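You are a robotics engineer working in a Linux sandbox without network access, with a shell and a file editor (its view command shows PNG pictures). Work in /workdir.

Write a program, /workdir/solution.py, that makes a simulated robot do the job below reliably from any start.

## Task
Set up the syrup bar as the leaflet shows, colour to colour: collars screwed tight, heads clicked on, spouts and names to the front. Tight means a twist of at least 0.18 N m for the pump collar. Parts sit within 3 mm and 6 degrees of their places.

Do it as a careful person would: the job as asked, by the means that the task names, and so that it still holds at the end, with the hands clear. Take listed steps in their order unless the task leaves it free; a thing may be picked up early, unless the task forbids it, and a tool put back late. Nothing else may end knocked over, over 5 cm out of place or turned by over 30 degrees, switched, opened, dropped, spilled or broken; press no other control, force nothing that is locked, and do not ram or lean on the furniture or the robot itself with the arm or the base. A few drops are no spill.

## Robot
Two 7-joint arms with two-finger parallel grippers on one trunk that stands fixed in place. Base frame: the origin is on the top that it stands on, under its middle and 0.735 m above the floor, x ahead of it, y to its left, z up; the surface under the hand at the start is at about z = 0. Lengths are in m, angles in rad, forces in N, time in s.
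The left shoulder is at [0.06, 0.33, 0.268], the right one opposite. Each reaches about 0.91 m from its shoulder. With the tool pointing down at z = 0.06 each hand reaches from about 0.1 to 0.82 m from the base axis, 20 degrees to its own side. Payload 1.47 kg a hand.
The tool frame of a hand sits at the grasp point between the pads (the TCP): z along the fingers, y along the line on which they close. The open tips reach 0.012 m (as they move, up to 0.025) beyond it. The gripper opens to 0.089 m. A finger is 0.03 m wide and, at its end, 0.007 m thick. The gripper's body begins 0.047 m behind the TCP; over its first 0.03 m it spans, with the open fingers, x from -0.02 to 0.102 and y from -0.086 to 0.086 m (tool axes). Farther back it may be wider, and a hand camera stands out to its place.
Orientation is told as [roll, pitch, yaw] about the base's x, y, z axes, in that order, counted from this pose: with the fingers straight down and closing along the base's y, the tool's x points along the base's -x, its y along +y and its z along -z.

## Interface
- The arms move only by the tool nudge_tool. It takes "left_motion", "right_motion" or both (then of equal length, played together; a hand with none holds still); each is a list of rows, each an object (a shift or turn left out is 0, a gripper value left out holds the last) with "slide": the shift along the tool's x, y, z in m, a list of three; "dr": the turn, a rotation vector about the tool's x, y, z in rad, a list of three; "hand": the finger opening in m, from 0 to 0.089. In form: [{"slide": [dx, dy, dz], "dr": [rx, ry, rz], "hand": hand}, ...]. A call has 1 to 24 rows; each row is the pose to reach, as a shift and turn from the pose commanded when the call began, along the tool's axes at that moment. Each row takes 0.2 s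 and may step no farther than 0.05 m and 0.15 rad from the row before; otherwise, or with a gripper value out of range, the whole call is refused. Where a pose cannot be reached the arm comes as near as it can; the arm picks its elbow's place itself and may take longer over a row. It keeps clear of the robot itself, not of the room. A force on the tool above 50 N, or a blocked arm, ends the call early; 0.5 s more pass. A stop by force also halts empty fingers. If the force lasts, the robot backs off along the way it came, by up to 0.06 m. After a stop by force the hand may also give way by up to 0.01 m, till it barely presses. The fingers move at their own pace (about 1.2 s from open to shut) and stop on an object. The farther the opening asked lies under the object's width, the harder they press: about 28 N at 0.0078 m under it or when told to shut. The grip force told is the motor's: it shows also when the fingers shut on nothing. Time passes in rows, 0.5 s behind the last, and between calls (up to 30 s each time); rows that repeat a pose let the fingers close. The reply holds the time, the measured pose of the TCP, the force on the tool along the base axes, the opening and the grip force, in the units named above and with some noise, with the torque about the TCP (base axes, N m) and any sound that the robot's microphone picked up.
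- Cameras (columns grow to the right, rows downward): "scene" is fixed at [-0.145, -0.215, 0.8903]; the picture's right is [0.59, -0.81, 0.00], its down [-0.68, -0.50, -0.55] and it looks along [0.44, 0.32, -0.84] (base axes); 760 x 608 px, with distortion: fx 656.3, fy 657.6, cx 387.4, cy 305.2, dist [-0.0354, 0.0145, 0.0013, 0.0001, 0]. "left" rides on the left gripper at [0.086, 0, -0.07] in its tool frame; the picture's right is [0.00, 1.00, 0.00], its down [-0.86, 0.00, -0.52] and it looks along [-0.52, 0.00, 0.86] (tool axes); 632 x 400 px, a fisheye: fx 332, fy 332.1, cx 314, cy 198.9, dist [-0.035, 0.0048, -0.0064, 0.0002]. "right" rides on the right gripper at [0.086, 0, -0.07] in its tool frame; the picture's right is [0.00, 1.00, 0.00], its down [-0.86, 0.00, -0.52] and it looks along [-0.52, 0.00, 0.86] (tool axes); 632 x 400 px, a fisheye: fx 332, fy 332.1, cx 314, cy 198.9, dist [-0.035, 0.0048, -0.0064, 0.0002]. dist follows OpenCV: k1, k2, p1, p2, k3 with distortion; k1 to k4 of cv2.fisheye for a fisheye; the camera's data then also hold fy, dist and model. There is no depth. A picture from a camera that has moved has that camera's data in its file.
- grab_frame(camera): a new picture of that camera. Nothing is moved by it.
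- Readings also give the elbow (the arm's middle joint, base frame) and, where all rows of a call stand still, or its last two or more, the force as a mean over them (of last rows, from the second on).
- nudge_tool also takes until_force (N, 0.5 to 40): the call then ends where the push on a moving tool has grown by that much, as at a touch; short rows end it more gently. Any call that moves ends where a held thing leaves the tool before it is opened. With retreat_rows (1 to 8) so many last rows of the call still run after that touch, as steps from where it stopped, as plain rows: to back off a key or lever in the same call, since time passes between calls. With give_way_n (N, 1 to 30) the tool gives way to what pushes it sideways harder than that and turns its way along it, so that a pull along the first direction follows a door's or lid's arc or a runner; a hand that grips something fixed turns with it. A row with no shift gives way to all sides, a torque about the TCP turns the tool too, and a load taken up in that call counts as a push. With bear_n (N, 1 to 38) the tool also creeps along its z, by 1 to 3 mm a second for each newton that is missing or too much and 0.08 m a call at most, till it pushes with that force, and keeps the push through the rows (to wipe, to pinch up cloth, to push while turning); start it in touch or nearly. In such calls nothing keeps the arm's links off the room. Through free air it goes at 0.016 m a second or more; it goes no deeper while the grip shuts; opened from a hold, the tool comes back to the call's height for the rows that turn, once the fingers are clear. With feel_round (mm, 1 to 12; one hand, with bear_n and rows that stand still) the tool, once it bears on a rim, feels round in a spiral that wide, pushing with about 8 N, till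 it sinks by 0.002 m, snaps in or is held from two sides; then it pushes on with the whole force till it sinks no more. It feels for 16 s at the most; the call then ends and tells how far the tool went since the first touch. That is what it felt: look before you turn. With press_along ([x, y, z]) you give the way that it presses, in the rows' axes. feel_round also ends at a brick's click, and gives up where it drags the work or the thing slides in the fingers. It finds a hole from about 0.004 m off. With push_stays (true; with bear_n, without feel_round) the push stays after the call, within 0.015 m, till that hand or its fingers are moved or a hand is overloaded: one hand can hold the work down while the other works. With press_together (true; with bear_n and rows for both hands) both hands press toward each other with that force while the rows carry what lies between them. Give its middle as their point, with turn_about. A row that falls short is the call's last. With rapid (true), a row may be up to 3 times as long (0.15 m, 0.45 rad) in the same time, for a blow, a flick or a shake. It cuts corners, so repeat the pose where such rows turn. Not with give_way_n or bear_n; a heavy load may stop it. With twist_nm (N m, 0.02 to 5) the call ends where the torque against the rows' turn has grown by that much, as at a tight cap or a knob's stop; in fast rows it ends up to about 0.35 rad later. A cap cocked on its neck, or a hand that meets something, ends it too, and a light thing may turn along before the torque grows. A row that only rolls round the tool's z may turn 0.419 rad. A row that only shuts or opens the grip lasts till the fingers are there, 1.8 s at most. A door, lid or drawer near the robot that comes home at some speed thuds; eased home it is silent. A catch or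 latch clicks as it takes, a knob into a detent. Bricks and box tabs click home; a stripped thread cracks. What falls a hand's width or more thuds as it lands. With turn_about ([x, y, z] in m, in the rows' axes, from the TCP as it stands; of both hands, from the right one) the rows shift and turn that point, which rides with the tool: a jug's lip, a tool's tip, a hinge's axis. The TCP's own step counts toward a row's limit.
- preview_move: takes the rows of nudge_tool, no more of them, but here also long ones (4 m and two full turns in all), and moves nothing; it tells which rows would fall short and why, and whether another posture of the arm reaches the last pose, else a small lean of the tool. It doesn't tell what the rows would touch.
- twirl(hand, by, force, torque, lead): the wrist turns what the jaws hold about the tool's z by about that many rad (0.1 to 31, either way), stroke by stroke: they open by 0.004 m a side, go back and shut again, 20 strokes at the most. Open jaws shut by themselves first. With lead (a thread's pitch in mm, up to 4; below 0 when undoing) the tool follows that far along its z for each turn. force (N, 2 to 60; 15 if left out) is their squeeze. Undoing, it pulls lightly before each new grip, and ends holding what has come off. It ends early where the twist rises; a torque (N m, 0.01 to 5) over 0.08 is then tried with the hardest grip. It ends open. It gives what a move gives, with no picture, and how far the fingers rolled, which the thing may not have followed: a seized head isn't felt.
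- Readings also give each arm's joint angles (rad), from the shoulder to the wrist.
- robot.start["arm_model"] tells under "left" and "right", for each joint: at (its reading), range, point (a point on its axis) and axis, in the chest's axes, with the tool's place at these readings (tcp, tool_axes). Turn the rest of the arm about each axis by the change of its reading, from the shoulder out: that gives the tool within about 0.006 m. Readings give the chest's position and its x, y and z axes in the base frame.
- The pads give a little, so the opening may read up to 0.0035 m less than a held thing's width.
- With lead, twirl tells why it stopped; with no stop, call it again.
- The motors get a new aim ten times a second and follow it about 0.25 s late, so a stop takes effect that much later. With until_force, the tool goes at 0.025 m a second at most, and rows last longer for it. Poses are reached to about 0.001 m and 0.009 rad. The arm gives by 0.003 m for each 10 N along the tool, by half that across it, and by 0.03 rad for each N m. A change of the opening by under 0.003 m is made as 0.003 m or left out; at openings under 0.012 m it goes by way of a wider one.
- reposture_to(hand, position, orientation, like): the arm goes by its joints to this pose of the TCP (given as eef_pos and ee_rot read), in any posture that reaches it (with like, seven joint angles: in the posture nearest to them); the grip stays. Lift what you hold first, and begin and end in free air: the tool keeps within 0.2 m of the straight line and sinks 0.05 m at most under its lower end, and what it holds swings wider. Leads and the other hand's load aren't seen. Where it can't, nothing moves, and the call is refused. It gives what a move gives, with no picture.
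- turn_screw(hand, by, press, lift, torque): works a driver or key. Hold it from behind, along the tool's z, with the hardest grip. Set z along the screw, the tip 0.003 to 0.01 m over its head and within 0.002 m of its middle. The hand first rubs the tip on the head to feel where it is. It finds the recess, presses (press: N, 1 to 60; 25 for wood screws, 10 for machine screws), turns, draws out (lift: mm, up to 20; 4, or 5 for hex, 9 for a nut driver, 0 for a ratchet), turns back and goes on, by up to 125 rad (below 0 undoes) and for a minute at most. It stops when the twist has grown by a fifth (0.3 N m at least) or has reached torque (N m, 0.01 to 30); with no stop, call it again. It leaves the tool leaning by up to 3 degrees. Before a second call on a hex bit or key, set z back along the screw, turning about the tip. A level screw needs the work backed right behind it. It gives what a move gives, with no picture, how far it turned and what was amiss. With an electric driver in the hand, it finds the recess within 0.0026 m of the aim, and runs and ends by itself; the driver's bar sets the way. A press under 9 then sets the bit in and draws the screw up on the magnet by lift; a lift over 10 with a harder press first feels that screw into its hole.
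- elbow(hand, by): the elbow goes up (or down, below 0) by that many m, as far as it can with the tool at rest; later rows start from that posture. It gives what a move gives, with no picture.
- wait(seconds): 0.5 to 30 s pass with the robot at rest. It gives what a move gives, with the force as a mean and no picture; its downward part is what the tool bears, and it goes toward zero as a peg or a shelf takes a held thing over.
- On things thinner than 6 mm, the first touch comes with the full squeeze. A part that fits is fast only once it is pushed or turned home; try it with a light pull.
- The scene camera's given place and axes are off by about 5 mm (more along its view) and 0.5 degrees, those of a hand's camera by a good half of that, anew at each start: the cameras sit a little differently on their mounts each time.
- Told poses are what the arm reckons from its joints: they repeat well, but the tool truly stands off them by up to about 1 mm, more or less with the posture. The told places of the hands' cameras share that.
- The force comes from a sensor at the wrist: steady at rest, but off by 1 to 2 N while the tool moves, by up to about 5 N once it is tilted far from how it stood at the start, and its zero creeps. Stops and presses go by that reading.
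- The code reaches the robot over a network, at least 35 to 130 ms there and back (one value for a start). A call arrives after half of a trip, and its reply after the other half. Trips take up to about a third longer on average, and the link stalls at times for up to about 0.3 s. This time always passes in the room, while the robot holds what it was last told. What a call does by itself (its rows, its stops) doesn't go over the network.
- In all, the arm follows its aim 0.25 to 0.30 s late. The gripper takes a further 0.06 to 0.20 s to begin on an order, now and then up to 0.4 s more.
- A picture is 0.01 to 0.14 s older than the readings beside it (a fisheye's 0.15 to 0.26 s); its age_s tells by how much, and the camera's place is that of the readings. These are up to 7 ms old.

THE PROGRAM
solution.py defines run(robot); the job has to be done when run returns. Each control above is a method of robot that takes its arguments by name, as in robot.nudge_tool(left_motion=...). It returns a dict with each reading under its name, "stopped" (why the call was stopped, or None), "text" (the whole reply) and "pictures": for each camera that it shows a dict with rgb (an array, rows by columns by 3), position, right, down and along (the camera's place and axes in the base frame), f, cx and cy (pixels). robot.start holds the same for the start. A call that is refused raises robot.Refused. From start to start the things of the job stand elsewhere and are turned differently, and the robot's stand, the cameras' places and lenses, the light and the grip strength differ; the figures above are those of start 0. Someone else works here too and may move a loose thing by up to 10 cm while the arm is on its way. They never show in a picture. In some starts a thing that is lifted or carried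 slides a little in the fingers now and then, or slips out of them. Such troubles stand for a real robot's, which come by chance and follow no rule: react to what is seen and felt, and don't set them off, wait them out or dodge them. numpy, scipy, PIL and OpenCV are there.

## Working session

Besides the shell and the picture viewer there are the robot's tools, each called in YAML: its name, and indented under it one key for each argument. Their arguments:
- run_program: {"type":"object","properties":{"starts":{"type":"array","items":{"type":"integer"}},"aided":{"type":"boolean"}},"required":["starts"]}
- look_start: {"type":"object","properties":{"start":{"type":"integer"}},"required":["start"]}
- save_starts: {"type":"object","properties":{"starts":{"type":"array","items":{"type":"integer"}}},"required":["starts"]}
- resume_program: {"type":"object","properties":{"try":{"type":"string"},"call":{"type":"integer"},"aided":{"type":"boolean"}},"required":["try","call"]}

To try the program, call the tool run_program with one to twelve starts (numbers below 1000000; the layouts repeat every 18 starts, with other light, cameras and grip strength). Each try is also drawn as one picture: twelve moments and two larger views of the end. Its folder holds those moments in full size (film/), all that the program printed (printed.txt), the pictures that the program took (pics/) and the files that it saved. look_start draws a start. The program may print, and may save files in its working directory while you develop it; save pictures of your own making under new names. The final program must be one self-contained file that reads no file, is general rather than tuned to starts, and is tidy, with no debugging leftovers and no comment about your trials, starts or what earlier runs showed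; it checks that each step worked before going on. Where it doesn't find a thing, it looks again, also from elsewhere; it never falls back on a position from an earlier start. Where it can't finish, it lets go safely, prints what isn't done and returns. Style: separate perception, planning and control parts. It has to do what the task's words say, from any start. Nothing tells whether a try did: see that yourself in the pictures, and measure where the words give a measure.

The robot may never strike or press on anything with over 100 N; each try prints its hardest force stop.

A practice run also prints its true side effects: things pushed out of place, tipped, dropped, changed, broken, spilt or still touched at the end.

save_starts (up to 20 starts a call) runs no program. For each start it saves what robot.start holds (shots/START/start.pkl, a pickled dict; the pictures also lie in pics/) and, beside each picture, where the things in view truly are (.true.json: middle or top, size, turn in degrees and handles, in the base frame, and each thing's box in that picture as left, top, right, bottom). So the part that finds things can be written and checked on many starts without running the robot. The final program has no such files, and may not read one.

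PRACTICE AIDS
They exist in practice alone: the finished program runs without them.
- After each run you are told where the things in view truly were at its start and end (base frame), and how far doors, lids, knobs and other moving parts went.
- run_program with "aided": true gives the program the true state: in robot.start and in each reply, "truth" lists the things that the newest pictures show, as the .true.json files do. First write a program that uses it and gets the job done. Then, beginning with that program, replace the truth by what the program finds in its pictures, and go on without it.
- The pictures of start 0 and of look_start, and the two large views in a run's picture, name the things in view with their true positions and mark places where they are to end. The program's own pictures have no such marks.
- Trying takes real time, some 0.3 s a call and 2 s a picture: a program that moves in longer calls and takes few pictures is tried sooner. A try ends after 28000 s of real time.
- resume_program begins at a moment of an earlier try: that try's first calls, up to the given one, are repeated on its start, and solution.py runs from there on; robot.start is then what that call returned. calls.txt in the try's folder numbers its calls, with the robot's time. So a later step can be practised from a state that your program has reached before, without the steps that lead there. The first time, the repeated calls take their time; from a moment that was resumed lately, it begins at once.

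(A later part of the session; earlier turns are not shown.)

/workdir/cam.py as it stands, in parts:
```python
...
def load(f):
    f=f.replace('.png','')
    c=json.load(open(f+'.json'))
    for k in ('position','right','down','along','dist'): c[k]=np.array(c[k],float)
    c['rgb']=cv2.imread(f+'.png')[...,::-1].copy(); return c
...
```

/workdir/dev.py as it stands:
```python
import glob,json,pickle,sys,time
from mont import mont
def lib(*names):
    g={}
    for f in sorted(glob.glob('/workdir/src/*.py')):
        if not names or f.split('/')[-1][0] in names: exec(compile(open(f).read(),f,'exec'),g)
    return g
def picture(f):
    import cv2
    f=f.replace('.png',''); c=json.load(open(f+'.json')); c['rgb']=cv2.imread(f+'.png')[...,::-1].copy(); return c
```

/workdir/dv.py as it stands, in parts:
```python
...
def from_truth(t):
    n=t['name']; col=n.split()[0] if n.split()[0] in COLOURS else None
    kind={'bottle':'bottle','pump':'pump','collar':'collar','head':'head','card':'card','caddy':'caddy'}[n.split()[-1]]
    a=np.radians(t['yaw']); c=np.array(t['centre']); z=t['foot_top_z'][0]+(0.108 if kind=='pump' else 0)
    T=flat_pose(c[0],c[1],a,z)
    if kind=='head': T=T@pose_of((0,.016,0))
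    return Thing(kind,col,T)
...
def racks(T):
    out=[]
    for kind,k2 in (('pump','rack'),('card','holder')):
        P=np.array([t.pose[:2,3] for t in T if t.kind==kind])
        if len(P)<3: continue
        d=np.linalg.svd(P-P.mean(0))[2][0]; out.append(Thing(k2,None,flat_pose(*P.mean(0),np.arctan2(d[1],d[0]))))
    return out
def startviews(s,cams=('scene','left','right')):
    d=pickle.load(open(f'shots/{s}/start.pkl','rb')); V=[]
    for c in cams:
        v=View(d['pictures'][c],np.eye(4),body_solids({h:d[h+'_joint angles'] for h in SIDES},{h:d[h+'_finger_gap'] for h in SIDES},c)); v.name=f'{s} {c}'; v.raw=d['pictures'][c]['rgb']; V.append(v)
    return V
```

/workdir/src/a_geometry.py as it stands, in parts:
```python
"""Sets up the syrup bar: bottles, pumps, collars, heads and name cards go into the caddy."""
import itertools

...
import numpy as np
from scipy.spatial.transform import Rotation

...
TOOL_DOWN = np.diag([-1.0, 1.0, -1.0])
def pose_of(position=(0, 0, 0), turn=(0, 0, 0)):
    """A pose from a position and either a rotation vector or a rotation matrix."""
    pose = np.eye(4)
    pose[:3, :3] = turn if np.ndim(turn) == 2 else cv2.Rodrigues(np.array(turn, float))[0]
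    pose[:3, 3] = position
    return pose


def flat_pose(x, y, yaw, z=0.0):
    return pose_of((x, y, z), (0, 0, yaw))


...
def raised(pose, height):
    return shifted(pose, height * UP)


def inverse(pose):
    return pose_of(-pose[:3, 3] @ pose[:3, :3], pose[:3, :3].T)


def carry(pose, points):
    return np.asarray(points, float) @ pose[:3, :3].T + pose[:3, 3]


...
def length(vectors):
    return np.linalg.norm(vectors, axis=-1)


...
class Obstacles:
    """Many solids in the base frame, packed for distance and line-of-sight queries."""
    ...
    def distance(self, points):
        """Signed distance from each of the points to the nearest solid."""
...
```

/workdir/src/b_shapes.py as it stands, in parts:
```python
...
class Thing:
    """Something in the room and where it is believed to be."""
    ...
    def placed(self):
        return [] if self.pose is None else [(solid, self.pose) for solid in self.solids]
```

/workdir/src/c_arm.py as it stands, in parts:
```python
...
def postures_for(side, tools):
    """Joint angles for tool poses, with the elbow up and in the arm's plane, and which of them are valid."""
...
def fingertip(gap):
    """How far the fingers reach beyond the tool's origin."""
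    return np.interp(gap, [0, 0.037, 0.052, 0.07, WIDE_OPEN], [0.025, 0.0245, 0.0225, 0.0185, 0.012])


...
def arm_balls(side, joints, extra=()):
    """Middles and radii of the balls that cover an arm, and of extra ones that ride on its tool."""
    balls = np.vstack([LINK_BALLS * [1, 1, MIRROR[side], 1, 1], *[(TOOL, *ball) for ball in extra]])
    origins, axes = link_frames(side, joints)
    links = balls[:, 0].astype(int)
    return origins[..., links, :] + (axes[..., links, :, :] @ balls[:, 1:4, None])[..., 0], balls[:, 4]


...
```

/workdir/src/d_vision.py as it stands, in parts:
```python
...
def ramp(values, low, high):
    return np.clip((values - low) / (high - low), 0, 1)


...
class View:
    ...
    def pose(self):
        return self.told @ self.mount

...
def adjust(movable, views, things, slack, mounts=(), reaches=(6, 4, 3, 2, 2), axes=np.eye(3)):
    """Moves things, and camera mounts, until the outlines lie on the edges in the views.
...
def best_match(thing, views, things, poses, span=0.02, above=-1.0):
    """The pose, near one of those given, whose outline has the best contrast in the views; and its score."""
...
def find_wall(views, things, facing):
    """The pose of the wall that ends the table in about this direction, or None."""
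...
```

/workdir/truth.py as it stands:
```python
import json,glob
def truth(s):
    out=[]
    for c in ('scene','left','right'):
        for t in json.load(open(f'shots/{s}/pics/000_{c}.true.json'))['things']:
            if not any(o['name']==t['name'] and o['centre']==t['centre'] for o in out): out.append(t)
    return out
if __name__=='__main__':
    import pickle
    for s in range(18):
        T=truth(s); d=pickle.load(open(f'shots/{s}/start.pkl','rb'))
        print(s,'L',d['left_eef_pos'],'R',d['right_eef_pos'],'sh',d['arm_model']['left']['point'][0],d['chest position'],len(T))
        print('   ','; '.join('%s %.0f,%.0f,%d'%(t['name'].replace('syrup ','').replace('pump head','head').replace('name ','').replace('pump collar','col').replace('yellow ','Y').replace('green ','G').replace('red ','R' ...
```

```bash
cd /workdir && cat > src/f_planning.py <<'E'


# ======================================================================================
# Planning: grasps, clearances and paths
# ======================================================================================

class Grip(NamedTuple):
    height: float       # of the pinch, on the part's axis
    depth: float        # of the pinch, beyond the tool's origin
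    floor: float        # the fingertips stay above this
    width: float
    opening: float
    squeeze: float      # the opening asked for to hold it
    yaws: tuple         # of the tool about the part's axis
    leans: tuple        # of the tool about the closing line, best first; below 0 lowers the camera
    fits: tuple         # the yaws at which the part fits its seat
    hover: float        # height above its seat at which it is clear of it


ROUND = tuple(np.arange(12) * np.pi / 6)
SQUARE = ROUND[::3]
GRIPS = {
    'bottle': Grip(0.082, 0.013, 0.05, 0.0495, 0.076, 0.0, SQUARE, (0, -0.25, 0.25, -0.45, 0.45, -0.65, 0.65), SQUARE, 0.04),
    'pump': Grip(0.011, 0.019, 0.0045, 0.0147, 0.035, 0.0, ROUND, (0, -0.25, 0.25), ROUND, 0.12),
    'collar': Grip(0.009, 0.017, 0.002, 0.037, 0.056, 0.0, ROUND, (0, -0.25, 0.25), ROUND, 0.066),
    'head': Grip(0.021, 0.007, 0.003, 0.0255, 0.045, 0.0, np.pi / 2 * np.array([1, -1, 0.8, 1.2, -0.8, -1.2]),
                 (0, -0.25, 0.25), (0,), 0.025),
    'card': Grip(0.037, 0.0145, 0.02, 0.052, 0.066, 0.0505, (np.pi / 2, -np.pi / 2),
                 (-0.45, -0.3, -0.6, -0.15, 0.6, 0.45, 0.8), (0,), 0.024),
}
OVER_ALL = 0.215        # nothing on the table but the leaflet is this high
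ROOMY = 0.015           # more clearance than this earns nothing


def tool_down(x, y, z, yaw, lean=0.0):
    return flat_pose(x, y, yaw, z) @ pose_of(turn=TOOL_DOWN) @ pose_of(turn=(0, lean, 0))


def grasps_of(kind):
    """Tool poses in a part's frame, each with a price for being less handy."""
    grip = GRIPS[kind]
    for yaw, (rank, lean) in itertools.product(grip.yaws, enumerate(grip.leans)):
        dip = (fingertip(grip.width) - grip.depth) * np.cos(lean) + 0.015 * abs(np.sin(lean))
        yield tool_down(0, 0, max(grip.height, grip.floor + dip), yaw, lean) @ pose_of((0, 0, -grip.depth)), 0.2 * rank


def finger_balls(gap):
    tip = fingertip(gap)
    return [(x, sign * (gap / 2 + out), tip - back, radius) for sign in (-1, 1)
            for xs, out, back, radius in (((-0.011, 0, 0.011), 0.004, 0.0045, 0.0045), ((-0.011, 0.011), 0.004, 0.014, 0.005),
                                          ((-0.007, 0.007), 0.008, 0.028, 0.009), ((-0.007, 0.007), 0.008, 0.043, 0.009),
                                          ((0,), 0.019, 0.064, 0.017), ((0,), 0.022, 0.085, 0.02))
            for x in xs]


def load_balls(thing, in_hand):
    """Balls in the tool's frame that cover a held part."""
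    balls = []
    for solid in thing.solids:
        radius = length(solid.half[:2]) if solid.corner < solid.half[0] else solid.half[0]
        balls += [(*carry(in_hand @ solid.frame, (0, 0, z)), radius)
                  for z in np.linspace(-1, 1, 5) * max(solid.half[2] - radius / 2, 0)]
    return balls


def travel_pose(tool, balls):
    """The tool pose raised until the fingers and their load pass over everything."""
    lowest = min(carry(tool, ball[:3])[2] - ball[3] for ball in balls)
    return raised(tool, max(OVER_ALL - lowest, 0.03))


def rest_posture(side, heading, radius=0.27, height=0.4, roll=0.0):
    """A high posture; the heading counts outward from straight ahead."""
    heading = -MIRROR[side] * heading
    x, y = SHOULDER[side][:2] + radius * np.array([np.cos(heading), np.sin(heading)])
    return postures_for(side, [tool_down(x, y, height, heading + np.pi - MIRROR[side] * roll)])[0][0]


def other(side):
    return SIDES[1 - SIDES.index(side)]


class Space:
    """The room that one arm has among the things, with the other arm at a given posture."""

    def __init__(self, side, things, other_posture, riding):
        """riding: the balls of the fingers and of what they hold."""
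        self.side, self.riding = side, riding
        self.obstacles = Obstacles([placed for thing in things for placed in thing.placed()])
        middles, radii = arm_balls(other(side), other_posture, finger_balls(WIDE_OPEN))
        self.bodies = np.vstack([np.column_stack([middles, radii]), MAST_BALLS])
        self.links = np.concatenate([LINK_BALLS[:, 0], np.full(len(riding), TOOL + 1)])
        self.spare = np.select([self.links < TOOL, self.links == TOOL], [0.01, 0.004], 0.0)

    def clearance(self, postures):
        """The least gap round the arm at each posture."""
        middles, radii = arm_balls(self.side, postures, self.riding)
        moving, low, far = self.links >= 2, self.links <= 2, self.links >= 5
        radii, spared = radii, radii + self.spare
        things = np.minimum(self.obstacles.distance(middles), middles[..., 2]) - spared
        bodies = (cdist(middles.reshape(-1, 3), self.bodies[:, :3]) - self.bodies[:, 3]).min(1) - 0.008
        bodies = bodies.reshape(things.shape) - spared
        itself = length(middles[:, far, None] - middles[:, None, low]) - radii[far, None] - radii[low] - 0.02
        return np.minimum(np.minimum(things, bodies)[:, moving].min(1), itself.min((1, 2)))

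    def rate(self, columns):
        """For lists of tool poses: the postures along each and its price, which is inf where it is not clear."""
        columns = np.asarray(columns)
        joints, valid = postures_for(self.side, columns.reshape(-1, 4, 4))
        gap = np.full(len(joints), -1.0)
        if valid.any():
            gap[valid] = self.clearance(joints[valid])
        joints, gap = joints.reshape(*columns.shape[:2], 7), gap.reshape(columns.shape[:2]).min(1)
        price = (2 * (1 - np.minimum(gap / ROOMY, 1)) + 2 * ramp(np.abs(joints[..., 6]).max(1), 2.0, 2.9) ** 2
                 + ramp(joints[..., 3].max(1), 2.9, 3.15) + 0.6 * ramp(-joints[..., 3].min(1), -1.9, -0.7)
                 + ramp(np.abs(joints[..., 4]).max(1), 0.8, 2.0))
        smooth = np.abs(np.diff(joints, axis=1)).max((1, 2), initial=0) < 1.0
        return joints, np.where((gap > 0) & smooth, price, np.inf)

    def path(self, start, goal):
        """Postures that lead from start to goal with room to spare, or None."""
        start, goal = np.asarray(start), np.asarray(goal)
        needed = min(ROOMY, *(self.clearance(np.array([start, goal])) - 0.003))
        routes = [[goal]]
        for radius, height in ((0.42, 0.42), (0.3, 0.42), (0.2, 0.42), (0.2, 0.32), (0.3, 0.5), (0.16, 0.5)):
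            bent = rest_posture(self.side, 0, radius, height) * [0, 1, 1, 1, 1, 1, 0]
            leave, arrive = (bent + end * [1, 0, 0, 0, 0, 0, 1] for end in (start, goal))
            routes += [[(leave + arrive) / 2, goal], [leave, goal], [arrive, goal], [leave, arrive, goal]]
        for route in routes:
            legs = list(zip([start] + route, route))
            swept = np.vstack([np.linspace(a, b, 2 + int(np.abs(b - a) @ SWEEP / 0.012)) for a, b in legs])
            if self.clearance(swept).min() >= needed:
                return [stop for a, b in legs for stop in np.linspace(a, b, 2 + int(np.abs(b - a)[:6].max()))[1:]]
        return None


SWEEP = np.array([0.5, 0.5, 0.3, 0.3, 0.2, 0.2, 0.08])      # about how far a radian of each joint moves the hand


def column(low, high):
    """Poses on the way straight up from low to high, closer together near the bottom."""
    return [raised(low, share * (high[2, 3] - low[2, 3])) for share in (0, 0.08, 0.2, 0.4, 0.7, 1)]
E
sed -i 's/^import itertools$/import itertools\nfrom typing import NamedTuple/; s/^from scipy.spatial.transform import Rotation/from scipy.spatial.distance import cdist\nfrom scipy.spatial.transform import Rotation/' src/a_geometry.py
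cat > mkroom.py <<'E'
from dv import *
out={}
for s in range(18):
    V=startviews(s); L=Thing('leaflet')
    sc,L.pose=best_match(L,V,[],[flat_pose(x,y,a) for x in np.arange(.38,.6,.08) for y in np.arange(-.04,.3,.08) for a in np.radians(np.arange(-110,-69,4))],.048)
    adjust([L],V[1:],[],(.02,.02,0,0,0,.1),(),(6,4))
    W=[find_wall(V,[L],a) for a in (0,np.pi/2)]
    if W[1] is None: W[1]=flat_pose(0,.74,np.radians(5))
    out[s]=[L.pose]+W
pickle.dump(out,open('room.pkl','wb'))
E
python3 mkroom.py
cat > e11.py <<'E'
from dv import *
from truth import truth
ROOM=pickle.load(open('room.pkl','rb'))
def seat(caddy,kind,i):
    z=dict(bottle=.014,pump=.136,collar=.123,head=.167,card=.024)[kind]
    return caddy.pose@pose_of((PLACES[i],SLOT_Y if kind=='card' else POCKET_Y,z))
def plan(part,target,A):
    grip=GRIPS[part.kind]; rest=[t for t in A if t is not part]; best=(np.inf,); why=[]
    G=list(grasps_of(part.kind))
    for side in SIDES:
        sp=Space(side,rest,rest_posture(other(side),.8),finger_balls(grip.opening))
        def col(pose,g): return column(pose@g,travel_pose(pose@g,finger_balls(grip.opening)+load_balls(part,inverse(g))))
        q,pick=sp.rate([col(part.pose,g) for g,_ in G]); ok=np.flatnonzero(np.isfinite(pick))
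        q2,place=sp.rate([col(target@flat_pose(0,0,f),g) for g,_ in G for f in grip.fits]); place=place.reshape(len(G),-1)
        why.append((len(ok),int(np.isfinite(place.min(1)).sum())))
        tot=pick+place.min(1)+[p for _,p in G]; k=tot.argmin()
        if tot[k]<best[0]: best=(tot[k],side,grip.leans[k%len(grip.leans)],q[k,-1],q2.reshape(len(G),-1,6,7)[k,place[k].argmin(),-1],G[k][0])
    return best,why
for s in map(int,sys.argv[1:]):
    T=[from_truth(t) for t in truth(s)]; A=T+racks(T)+[Thing(k,None,p) for k,p in zip(('leaflet','wall','wall'),ROOM[s])]
    caddy=[t for t in T if t.kind=='caddy'][0]; out=''; t0=time.time()
    for kind in GRIPS:
        P=[t for t in T if t.kind==kind]; P.sort(key=lambda t:COLOURS.index(t.colour) if t.colour else 0); out+=' |'
        for i,p in enumerate(P):
            tg=seat(caddy,kind,i); b,why=plan(p,tg,A)
            if len(b)==1: out+=f' FAIL{why}'
            else:
                sp=Space(b[1],[t for t in A if t is not p],rest_posture(other(b[1]),.8),finger_balls(GRIPS[kind].width)+load_balls(p,inverse(b[5])))
                path=sp.path(b[3],b[4])
                out+=f' {b[1][0]}{b[0]:.1f}'+(f'/{b[2]}' if b[2]!=GRIPS[kind].leans[0] else '')+('NOPATH' if path is None else '')
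            p.pose=tg
    print(s,round(time.time()-t0),out,flush=True)
E
(python3 e11.py 0 1 2 3 4 5 6 7 8 > /tmp/o1 &  python3 e11.py 9 10 11 12 13 14 15 16 17 > /tmp/o2; wait); cat /tmp/o1 /tmp/o2
```

```text
0 9  | FAIL[(0, 28), (0, 28)] l0.2 l2.3/0.25 | l2.1/-0.25 l2.2/-0.25 l2.1/-0.25 | l1.5 l1.5 l1.7/-0.25 | l1.6 l1.4 l1.5 | l1.0 l1.1 FAIL[(11, 0), (11, 0)]
1 9  | l0.1 l0.0 l1.1/-0.45 | l2.1/-0.25 l2.1/-0.25 l2.1/-0.25 | l1.5 l1.6/-0.25 FAIL[(0, 36), (0, 36)] | l1.4 l1.4 r1.4 | r3.8/-0.3 l1.4 l0.7
2 10  | l0.6/-0.25 l0.0 l0.0 | l2.2/-0.25 l2.1/-0.25 l2.1/-0.25 | l1.5 l1.5 l1.6/-0.25 | r1.4 l1.4 r1.5/-0.25 | l1.4 FAIL[(5, 0), (5, 0)] FAIL[(7, 0), (8, 0)]
3 9  | l0.8/-0.45 l0.0 l0.3/-0.25 | l2.1/-0.25 l2.1/-0.25 l2.2/-0.25 | l1.5 l1.5 l1.5 | l1.4 l1.4 l1.5 | r1.9 l1.1 l0.8
4 9  | l0.0 l0.5/-0.25 l0.7/-0.45 | l2.1/-0.25 l2.1/-0.25 l2.1/-0.25 | l1.5 l1.5 l1.5 | l1.6 l1.4 r1.4 | FAIL[(9, 0), (14, 0)] FAIL[(7, 0), (13, 0)] FAIL[(8, 0), (8, 0)]
5 9  | l0.2/-0.25 l0.0 r0.1 | l2.1/-0.25 l2.1/-0.25 l2.1/-0.25 | l1.6 l1.5 r2.5/-0.25 | l1.7 l1.4 r1.5 | FAIL[(7, 0), (13, 0)] l1.7 FAIL[(1, 0), (7, 0)]
6 10  | l0.6/-0.45 l0.0 l0.0 | l2.1/-0.25 l2.2/-0.25 l2.1/-0.25 | l1.5 l1.5 l1.7 | l1.4 l1.4 l1.4 | r2.8/-0.3 r1.4 r0.7
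7 10  | l1.0/-0.65 l1.0/-0.25 l0.7 | l2.1/-0.25 l2.1/-0.25 l2.1/-0.25 | l1.5 l1.5 l1.6/-0.25 | l1.6/-0.25 l1.4 l1.5 | l1.7 FAIL[(11, 0), (12, 0)] FAIL[(8, 0), (8, 0)]
8 10  | l0.6/-0.45 l0.5/-0.25 l0.1 | l2.1/-0.25 l2.1/-0.25 l2.1/-0.25 | r1.5 l1.5 l1.5 | l1.5/-0.25 l1.4 l1.4 | l1.1 l0.6 l0.7
9 9  | l0.1 l0.0 l2.8/-0.25 | l2.1/-0.25 l2.1/-0.25 l2.1/-0.25 | l1.5 l1.6 FAIL[(0, 36), (0, 12)] | r1.5/-0.25 r1.4 l1.4 | l1.2 l0.9 l0.6
10 8  | l0.7/-0.45 l0.0 l0.9 | l2.1/-0.25 l2.1/-0.25 l2.1/-0.25 | l1.9/-0.25 l1.5 l1.6/-0.25 | l1.4 l1.4 l1.4 | l2.4/-0.3 FAIL[(7, 0), (11, 0)] l1.3
11 9  | l0.9/-0.45 l0.0 l1.0 | l2.1/-0.25 l2.1/-0.25 l2.1/-0.25 | l1.5 l1.5 r1.7/-0.25 | l1.7 l1.4 r1.4 | FAIL[(9, 0), (8, 0)] l1.0 FAIL[(10, 0), (10, 0)]
12 9  | l0.2/-0.25 l0.7/-0.45 l1.7/-0.25 | l2.1/-0.25 l2.1/-0.25 l2.1/-0.25 | l1.5 l1.5 l1.6/-0.25 | l1.4 l1.4 l1.5 | r2.8/-0.3 l0.9 l1.3
13 9  | l0.7/-0.45 l0.1 l0.0 | l2.1/-0.25 l2.1/-0.25 l2.1/-0.25 | l1.6/-0.25 l1.6 FAIL[(0, 36), (0, 36)] | r1.4 r1.4 l1.4 | l1.3 l1.1 l0.8
14 9  | l1.2/-0.65 r1.6/-0.25 l0.6 | l2.1/-0.25 l2.1/-0.25 l2.1/-0.25 | r1.6 l1.5 l1.8/-0.25 | r1.4 l1.4 l1.4 | l2.4/-0.3 l0.8 l1.1
15 10  | l1.1/-0.25 l0.2/-0.25 l0.0 | l2.1/-0.25 l2.1/-0.25 l2.1/-0.25 | l1.6/-0.25 l1.5 l1.5 | l1.4 l1.4 l1.4 | l1.1 l0.7 l0.7
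16 10  | l0.0 l0.2/-0.25 l0.4/-0.25 | l2.1/-0.25 l2.2/-0.25 l2.1/-0.25 | l1.5 l1.5 l1.7 | l1.5 l1.4 l1.4 | FAIL[(9, 0), (14, 0)] r1.1 r0.7
17 10  | l0.3/-0.25 l0.2 l0.5 | l2.1/-0.25 l2.1/-0.25 l2.1/-0.25 | l1.5 l1.5 l1.6/-0.25 | l1.4 l1.4 l1.4 | l1.1 l0.8 FAIL[(10, 0), (10, 0)]
```

```bash
cd /workdir; ls; ls src; wc -l src/*; cat src/a_geometry.py src/b_shapes.py
```

```text
base.py
cam.py
dev.py
dv.py
e1.py
e10.py
e11.py
e2.py
e3.py
e4.py
e5.py
e6.py
e7.py
e8.py
e9.py
k0.py
kin.py
mkroom.py
mont.py
ov.py
pics
room.pkl
runs
shots
solution.py
spheres.py
src
st1.py
start0
t1.py
t2.py
t3.py
t4.py
t5.py
t6.py
t7.py
t8.py
t9.py
truth.py
v
a_geometry.py
b_shapes.py
c_arm.py
d_vision.py
f_planning.py
  149 src/a_geometry.py
   71 src/b_shapes.py
  127 src/c_arm.py
  315 src/d_vision.py
  142 src/f_planning.py
  804 total
"""Sets up the syrup bar: bottles, pumps, collars, heads and name cards go into the caddy."""
import itertools
from typing import NamedTuple

import cv2
import numpy as np
from scipy.spatial.distance import cdist
from scipy.spatial.transform import Rotation

# ======================================================================================
# Geometry: poses are 4 x 4 matrices, things are sets of rounded prisms
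# ======================================================================================

UP = np.array([0.0, 0.0, 1.0])
TOOL_DOWN = np.diag([-1.0, 1.0, -1.0])


def pose_of(position=(0, 0, 0), turn=(0, 0, 0)):
    """A pose from a position and either a rotation vector or a rotation matrix."""
    pose = np.eye(4)
    pose[:3, :3] = turn if np.ndim(turn) == 2 else cv2.Rodrigues(np.array(turn, float))[0]
    pose[:3, 3] = position
    return pose


def flat_pose(x, y, yaw, z=0.0):
    return pose_of((x, y, z), (0, 0, yaw))


def shifted(pose, shift):
    return pose_of(shift) @ pose


def raised(pose, height):
    return shifted(pose, height * UP)


def inverse(pose):
    return pose_of(-pose[:3, 3] @ pose[:3, :3], pose[:3, :3].T)


def carry(pose, points):
    return np.asarray(points, float) @ pose[:3, :3].T + pose[:3, 3]


def turn_of(pose):
    return Rotation.from_matrix(pose[..., :3, :3]).as_rotvec()


def yaw_of(pose):
    return np.arctan2(pose[1, 0], pose[0, 0])


def tilt_of(pose):
    return np.arccos(np.clip(pose[2, 2], -1, 1))


def wrap(angle, period=2 * np.pi):
    return (angle + period / 2) % period - period / 2


def length(vectors):
    return np.linalg.norm(vectors, axis=-1)


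def unit(vectors):
    return vectors / (length(vectors)[..., None] + 1e-12)


def apart(a, b):
    return length(a[:3, 3] - b[:3, 3])


class Solid:
    """A prism with rounded corners along the z of its frame. Painted ones are looked for."""

    def __init__(self, paint, size, frame, corner=0.0, bevel=(0.0, 0.0)):
        self.paint, self.frame, self.corner = paint, frame, corner
        self.half = np.array(size) / 2
        arcs = np.linspace(0, np.pi / 2, 8 if corner else 1)
        angles = np.concatenate([arcs + k * np.pi / 2 for k in range(4)])
        signs = np.repeat([[1, 1], [-1, 1], [-1, -1], [1, -1]], len(arcs), axis=0)
        ring = (signs * (self.half[:2] - corner)
                + corner * np.column_stack([np.cos(angles), np.sin(angles)]))
        layers = [np.column_stack([ring * (1 - edge * (1 - np.cos(a)) / self.half[:2]),
                                   np.full(len(ring), end * (self.half[2] - edge * (1 - np.sin(a))))])
                  for end, edge in zip((-1, 1), bevel)
                  for a in np.linspace(0, np.pi / 2, 4 if edge else 1)]
        self.corners = carry(frame, np.vstack(layers))


def block(paint, width, depth, bottom, top, at=(0, 0), **rounding):
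    return Solid(paint, (width, depth, top - bottom), pose_of((*at, (bottom + top) / 2)), **rounding)


def disc(paint, diameter, bottom, top, at=(0, 0), **rounding):
    return block(paint, diameter, diameter, bottom, top, at, corner=diameter / 2, **rounding)


def rod(paint, diameter, start, end, **rounding):
    start, end = np.array(start, float), np.array(end, float)
    turn = Rotation.align_vectors([unit(end - start)], [UP])[0].as_matrix()
    return Solid(paint, (diameter, diameter, length(end - start)), pose_of((start + end) / 2, turn),
                 corner=diameter / 2, **rounding)


class Obstacles:
    """Many solids in the base frame, packed for distance and line-of-sight queries."""

    SIDES = np.array([[np.cos(a), np.sin(a), 0] for a in np.arange(8) * np.pi / 8] + [UP])

    def __init__(self, placed):
        """placed: pairs of a solid and the pose of its thing."""
        frames = np.array([pose @ solid.frame for solid, pose in placed]).reshape(-1, 4, 4)
        self.solids = [solid for solid, _ in placed]
        self.middle, self.axes = frames[:, :3, 3], frames[:, :3, :3]
        self.half = np.array([solid.half for solid in self.solids]).reshape(-1, 3)
        self.corner = np.array([solid.corner for solid in self.solids])

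    def distance(self, points):
        """Signed distance from each of the points to the nearest solid."""
        flat = points.reshape(-1, 3)
        nearest = np.full(len(flat), 1.0)
        for middle, axes, half, corner in zip(self.middle, self.axes, self.half, self.corner):
            offset = flat - middle
            near = np.flatnonzero(np.einsum('ij,ij->i', offset, offset) < (length(half) + 0.11) ** 2)
            over = np.abs(offset[near] @ axes) - half + [corner, corner, 0]
            side = length(np.maximum(over[:, :2], 0)) + np.minimum(over[:, :2].max(1), 0) - corner
            both = np.column_stack([side, over[:, 2]])
            gap = length(np.maximum(both, 0)) + np.minimum(both.max(1), 0)
            nearest[near] = np.minimum(nearest[near], gap)
        return nearest.reshape(points.shape[:-1])

    def entries(self, eye, points):
        """For each line of sight and solid: where it enters (1 is at the point), or inf."""
        rays = points - eye
        entry = np.full((len(points), len(self.solids)), np.inf)
        offset = self.middle - eye
        along = unit(rays) @ offset.T
        ray, k = np.nonzero(length(offset) ** 2 - np.maximum(along, 0) ** 2 < length(self.half) ** 2)
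        rounded = self.corner[k, None] * (np.abs(self.SIDES[:, :2]).sum(1) - length(self.SIDES[:, :2]))
        reach = self.half[k] @ np.abs(self.SIDES).T - rounded
        start = np.einsum('ni,nij->nj', -offset[k], self.axes[k]) @ self.SIDES.T
        pace = np.einsum('ni,nij->nj', rays[ray], self.axes[k]) @ self.SIDES.T + 1e-12
        near, far = (-reach - start) / pace, (reach - start) / pace
        first, last = np.minimum(near, far).max(1), np.maximum(near, far).min(1)
        hit = (first < last) & (last > 0)
        entry[ray[hit], k[hit]] = first[hit]
        return entry


# ======================================================================================
# The things of the job. Each frame has z up and the thing's front towards -y.
# ======================================================================================

COLOURS = ('yellow', 'red', 'green')
PLACES = (-0.08, 0.0, 0.08)          # along the caddy, left to right as seen from its front
POCKET, POCKET_Y, POCKET_FLOOR = 0.052, 0.0175, 0.014
SLOT_Y, SLOT_FLOOR = -0.0385, 0.024
CADDY_TOP = 0.04
PUMP_PITCH, CARD_PITCH = 0.062, 0.08
RACK_TOP = 0.12
HOLDER_FLOOR, HOLDER_TOP = 0.005, 0.015
LEAFLET_SIZE, LEAFLET_LEAN = (0.42, 0.302), 0.525


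def shape_of(kind, paint):
    """The solids of a kind of thing. Parts have their origin where they bear on their seat."""
    if kind == 'bottle':
        return [block(paint, 0.0494, 0.0494, 0, 0.1, corner=0.0055, bevel=(0.002, 0.0095)),
                disc(paint, 0.028, 0.099, 0.122)]
    if kind == 'pump':
        return [disc(paint, 0.0258, 0, 0.003), disc(paint, 0.0145, 0.003, 0.0185, bevel=(0, 0.002)),
                disc('white', 0.008, 0.018, 0.0436), disc(paint, 0.018, -0.024, 0),
                disc(None, 0.006, -0.108, -0.024)]
    if kind == 'collar':
        return [disc('black', 0.037, 0, 0.018, bevel=(0, 0.001))]
    if kind == 'head':
        return [disc(paint, 0.021, 0, 0.021), disc(paint, 0.026, 0.02, 0.0238, bevel=(0.001, 0.002)),
                rod(paint, 0.0066, (0, -0.009, 0.018), (0, -0.04, 0.017)),
                rod(paint, 0.0064, (0, -0.0388, 0.0175), (0, -0.0417, 0.01))]
    if kind == 'card':
        return [block(paint, 0.0518, 0.003, 0, 0.046)]
    if kind == 'caddy':
        def wall(left, right, front, back, corner=0.0):
            return block('walnut', right - left, back - front, POCKET_FLOOR, CADDY_TOP,
                         ((left + right) / 2, (front + back) / 2), corner=corner, bevel=(0, 0.001))
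        front, back = POCKET_Y - POCKET / 2, POCKET_Y + POCKET / 2
        return [block(None, 0.256, 0.114, 0, 0.008, corner=0.011),
                block('walnut', 0.256, 0.114, 0.008, POCKET_FLOOR - 0.0002, corner=0.011),
                block(None, 0.215, POCKET + 0.004, 0.013, POCKET_FLOOR, (0, POCKET_Y)),
                wall(-0.118, 0.118, -0.057, front), wall(-0.118, 0.118, back, 0.057),
                wall(-0.128, -0.08 - POCKET / 2, -0.057, 0.057, 0.011),
                wall(0.08 + POCKET / 2, 0.128, -0.057, 0.057, 0.011),
                wall(POCKET / 2 - 0.08, -POCKET / 2, -0.02, 0.05), wall(POCKET / 2, 0.08 - POCKET / 2, -0.02, 0.05),
                *[block('shade', 0.055, 0.006, CADDY_TOP, CADDY_TOP + 0.0002, (x, SLOT_Y)) for x in PLACES]]
    if kind == 'rack':
        return [block(None, 0.176, 0.044, 0.112, RACK_TOP - 0.0002), block(None, 0.176, 0.068, 0, 0.004),
                *[block(None, 0.008, 0.044, 0, 0.112, (x, 0)) for x in (-0.084, 0.084)]]
    if kind == 'holder':
        return [block(None, 0.232, 0.038, 0, HOLDER_TOP)]
    if kind == 'leaflet':
        width, height = LEAFLET_SIZE
        sheet = pose_of(turn=(-LEAFLET_LEAN, 0, 0)) @ pose_of((0, 0.002, height / 2))
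        return [Solid('white', (width, 0.004, height), sheet)]
    return [block(None, 3.0, 0.2, 0, 2.0, (0, 0.1))]


class Thing:
    """Something in the room and where it is believed to be."""

    def __init__(self, kind, colour=None, pose=None):
        self.kind, self.colour, self.pose = kind, colour, pose
        self.solids = shape_of(kind, colour)

    def __str__(self):
        return f'{self.colour} {self.kind}' if self.colour else self.kind

    def placed(self):
        return [] if self.pose is None else [(solid, self.pose) for solid in self.solids]
```

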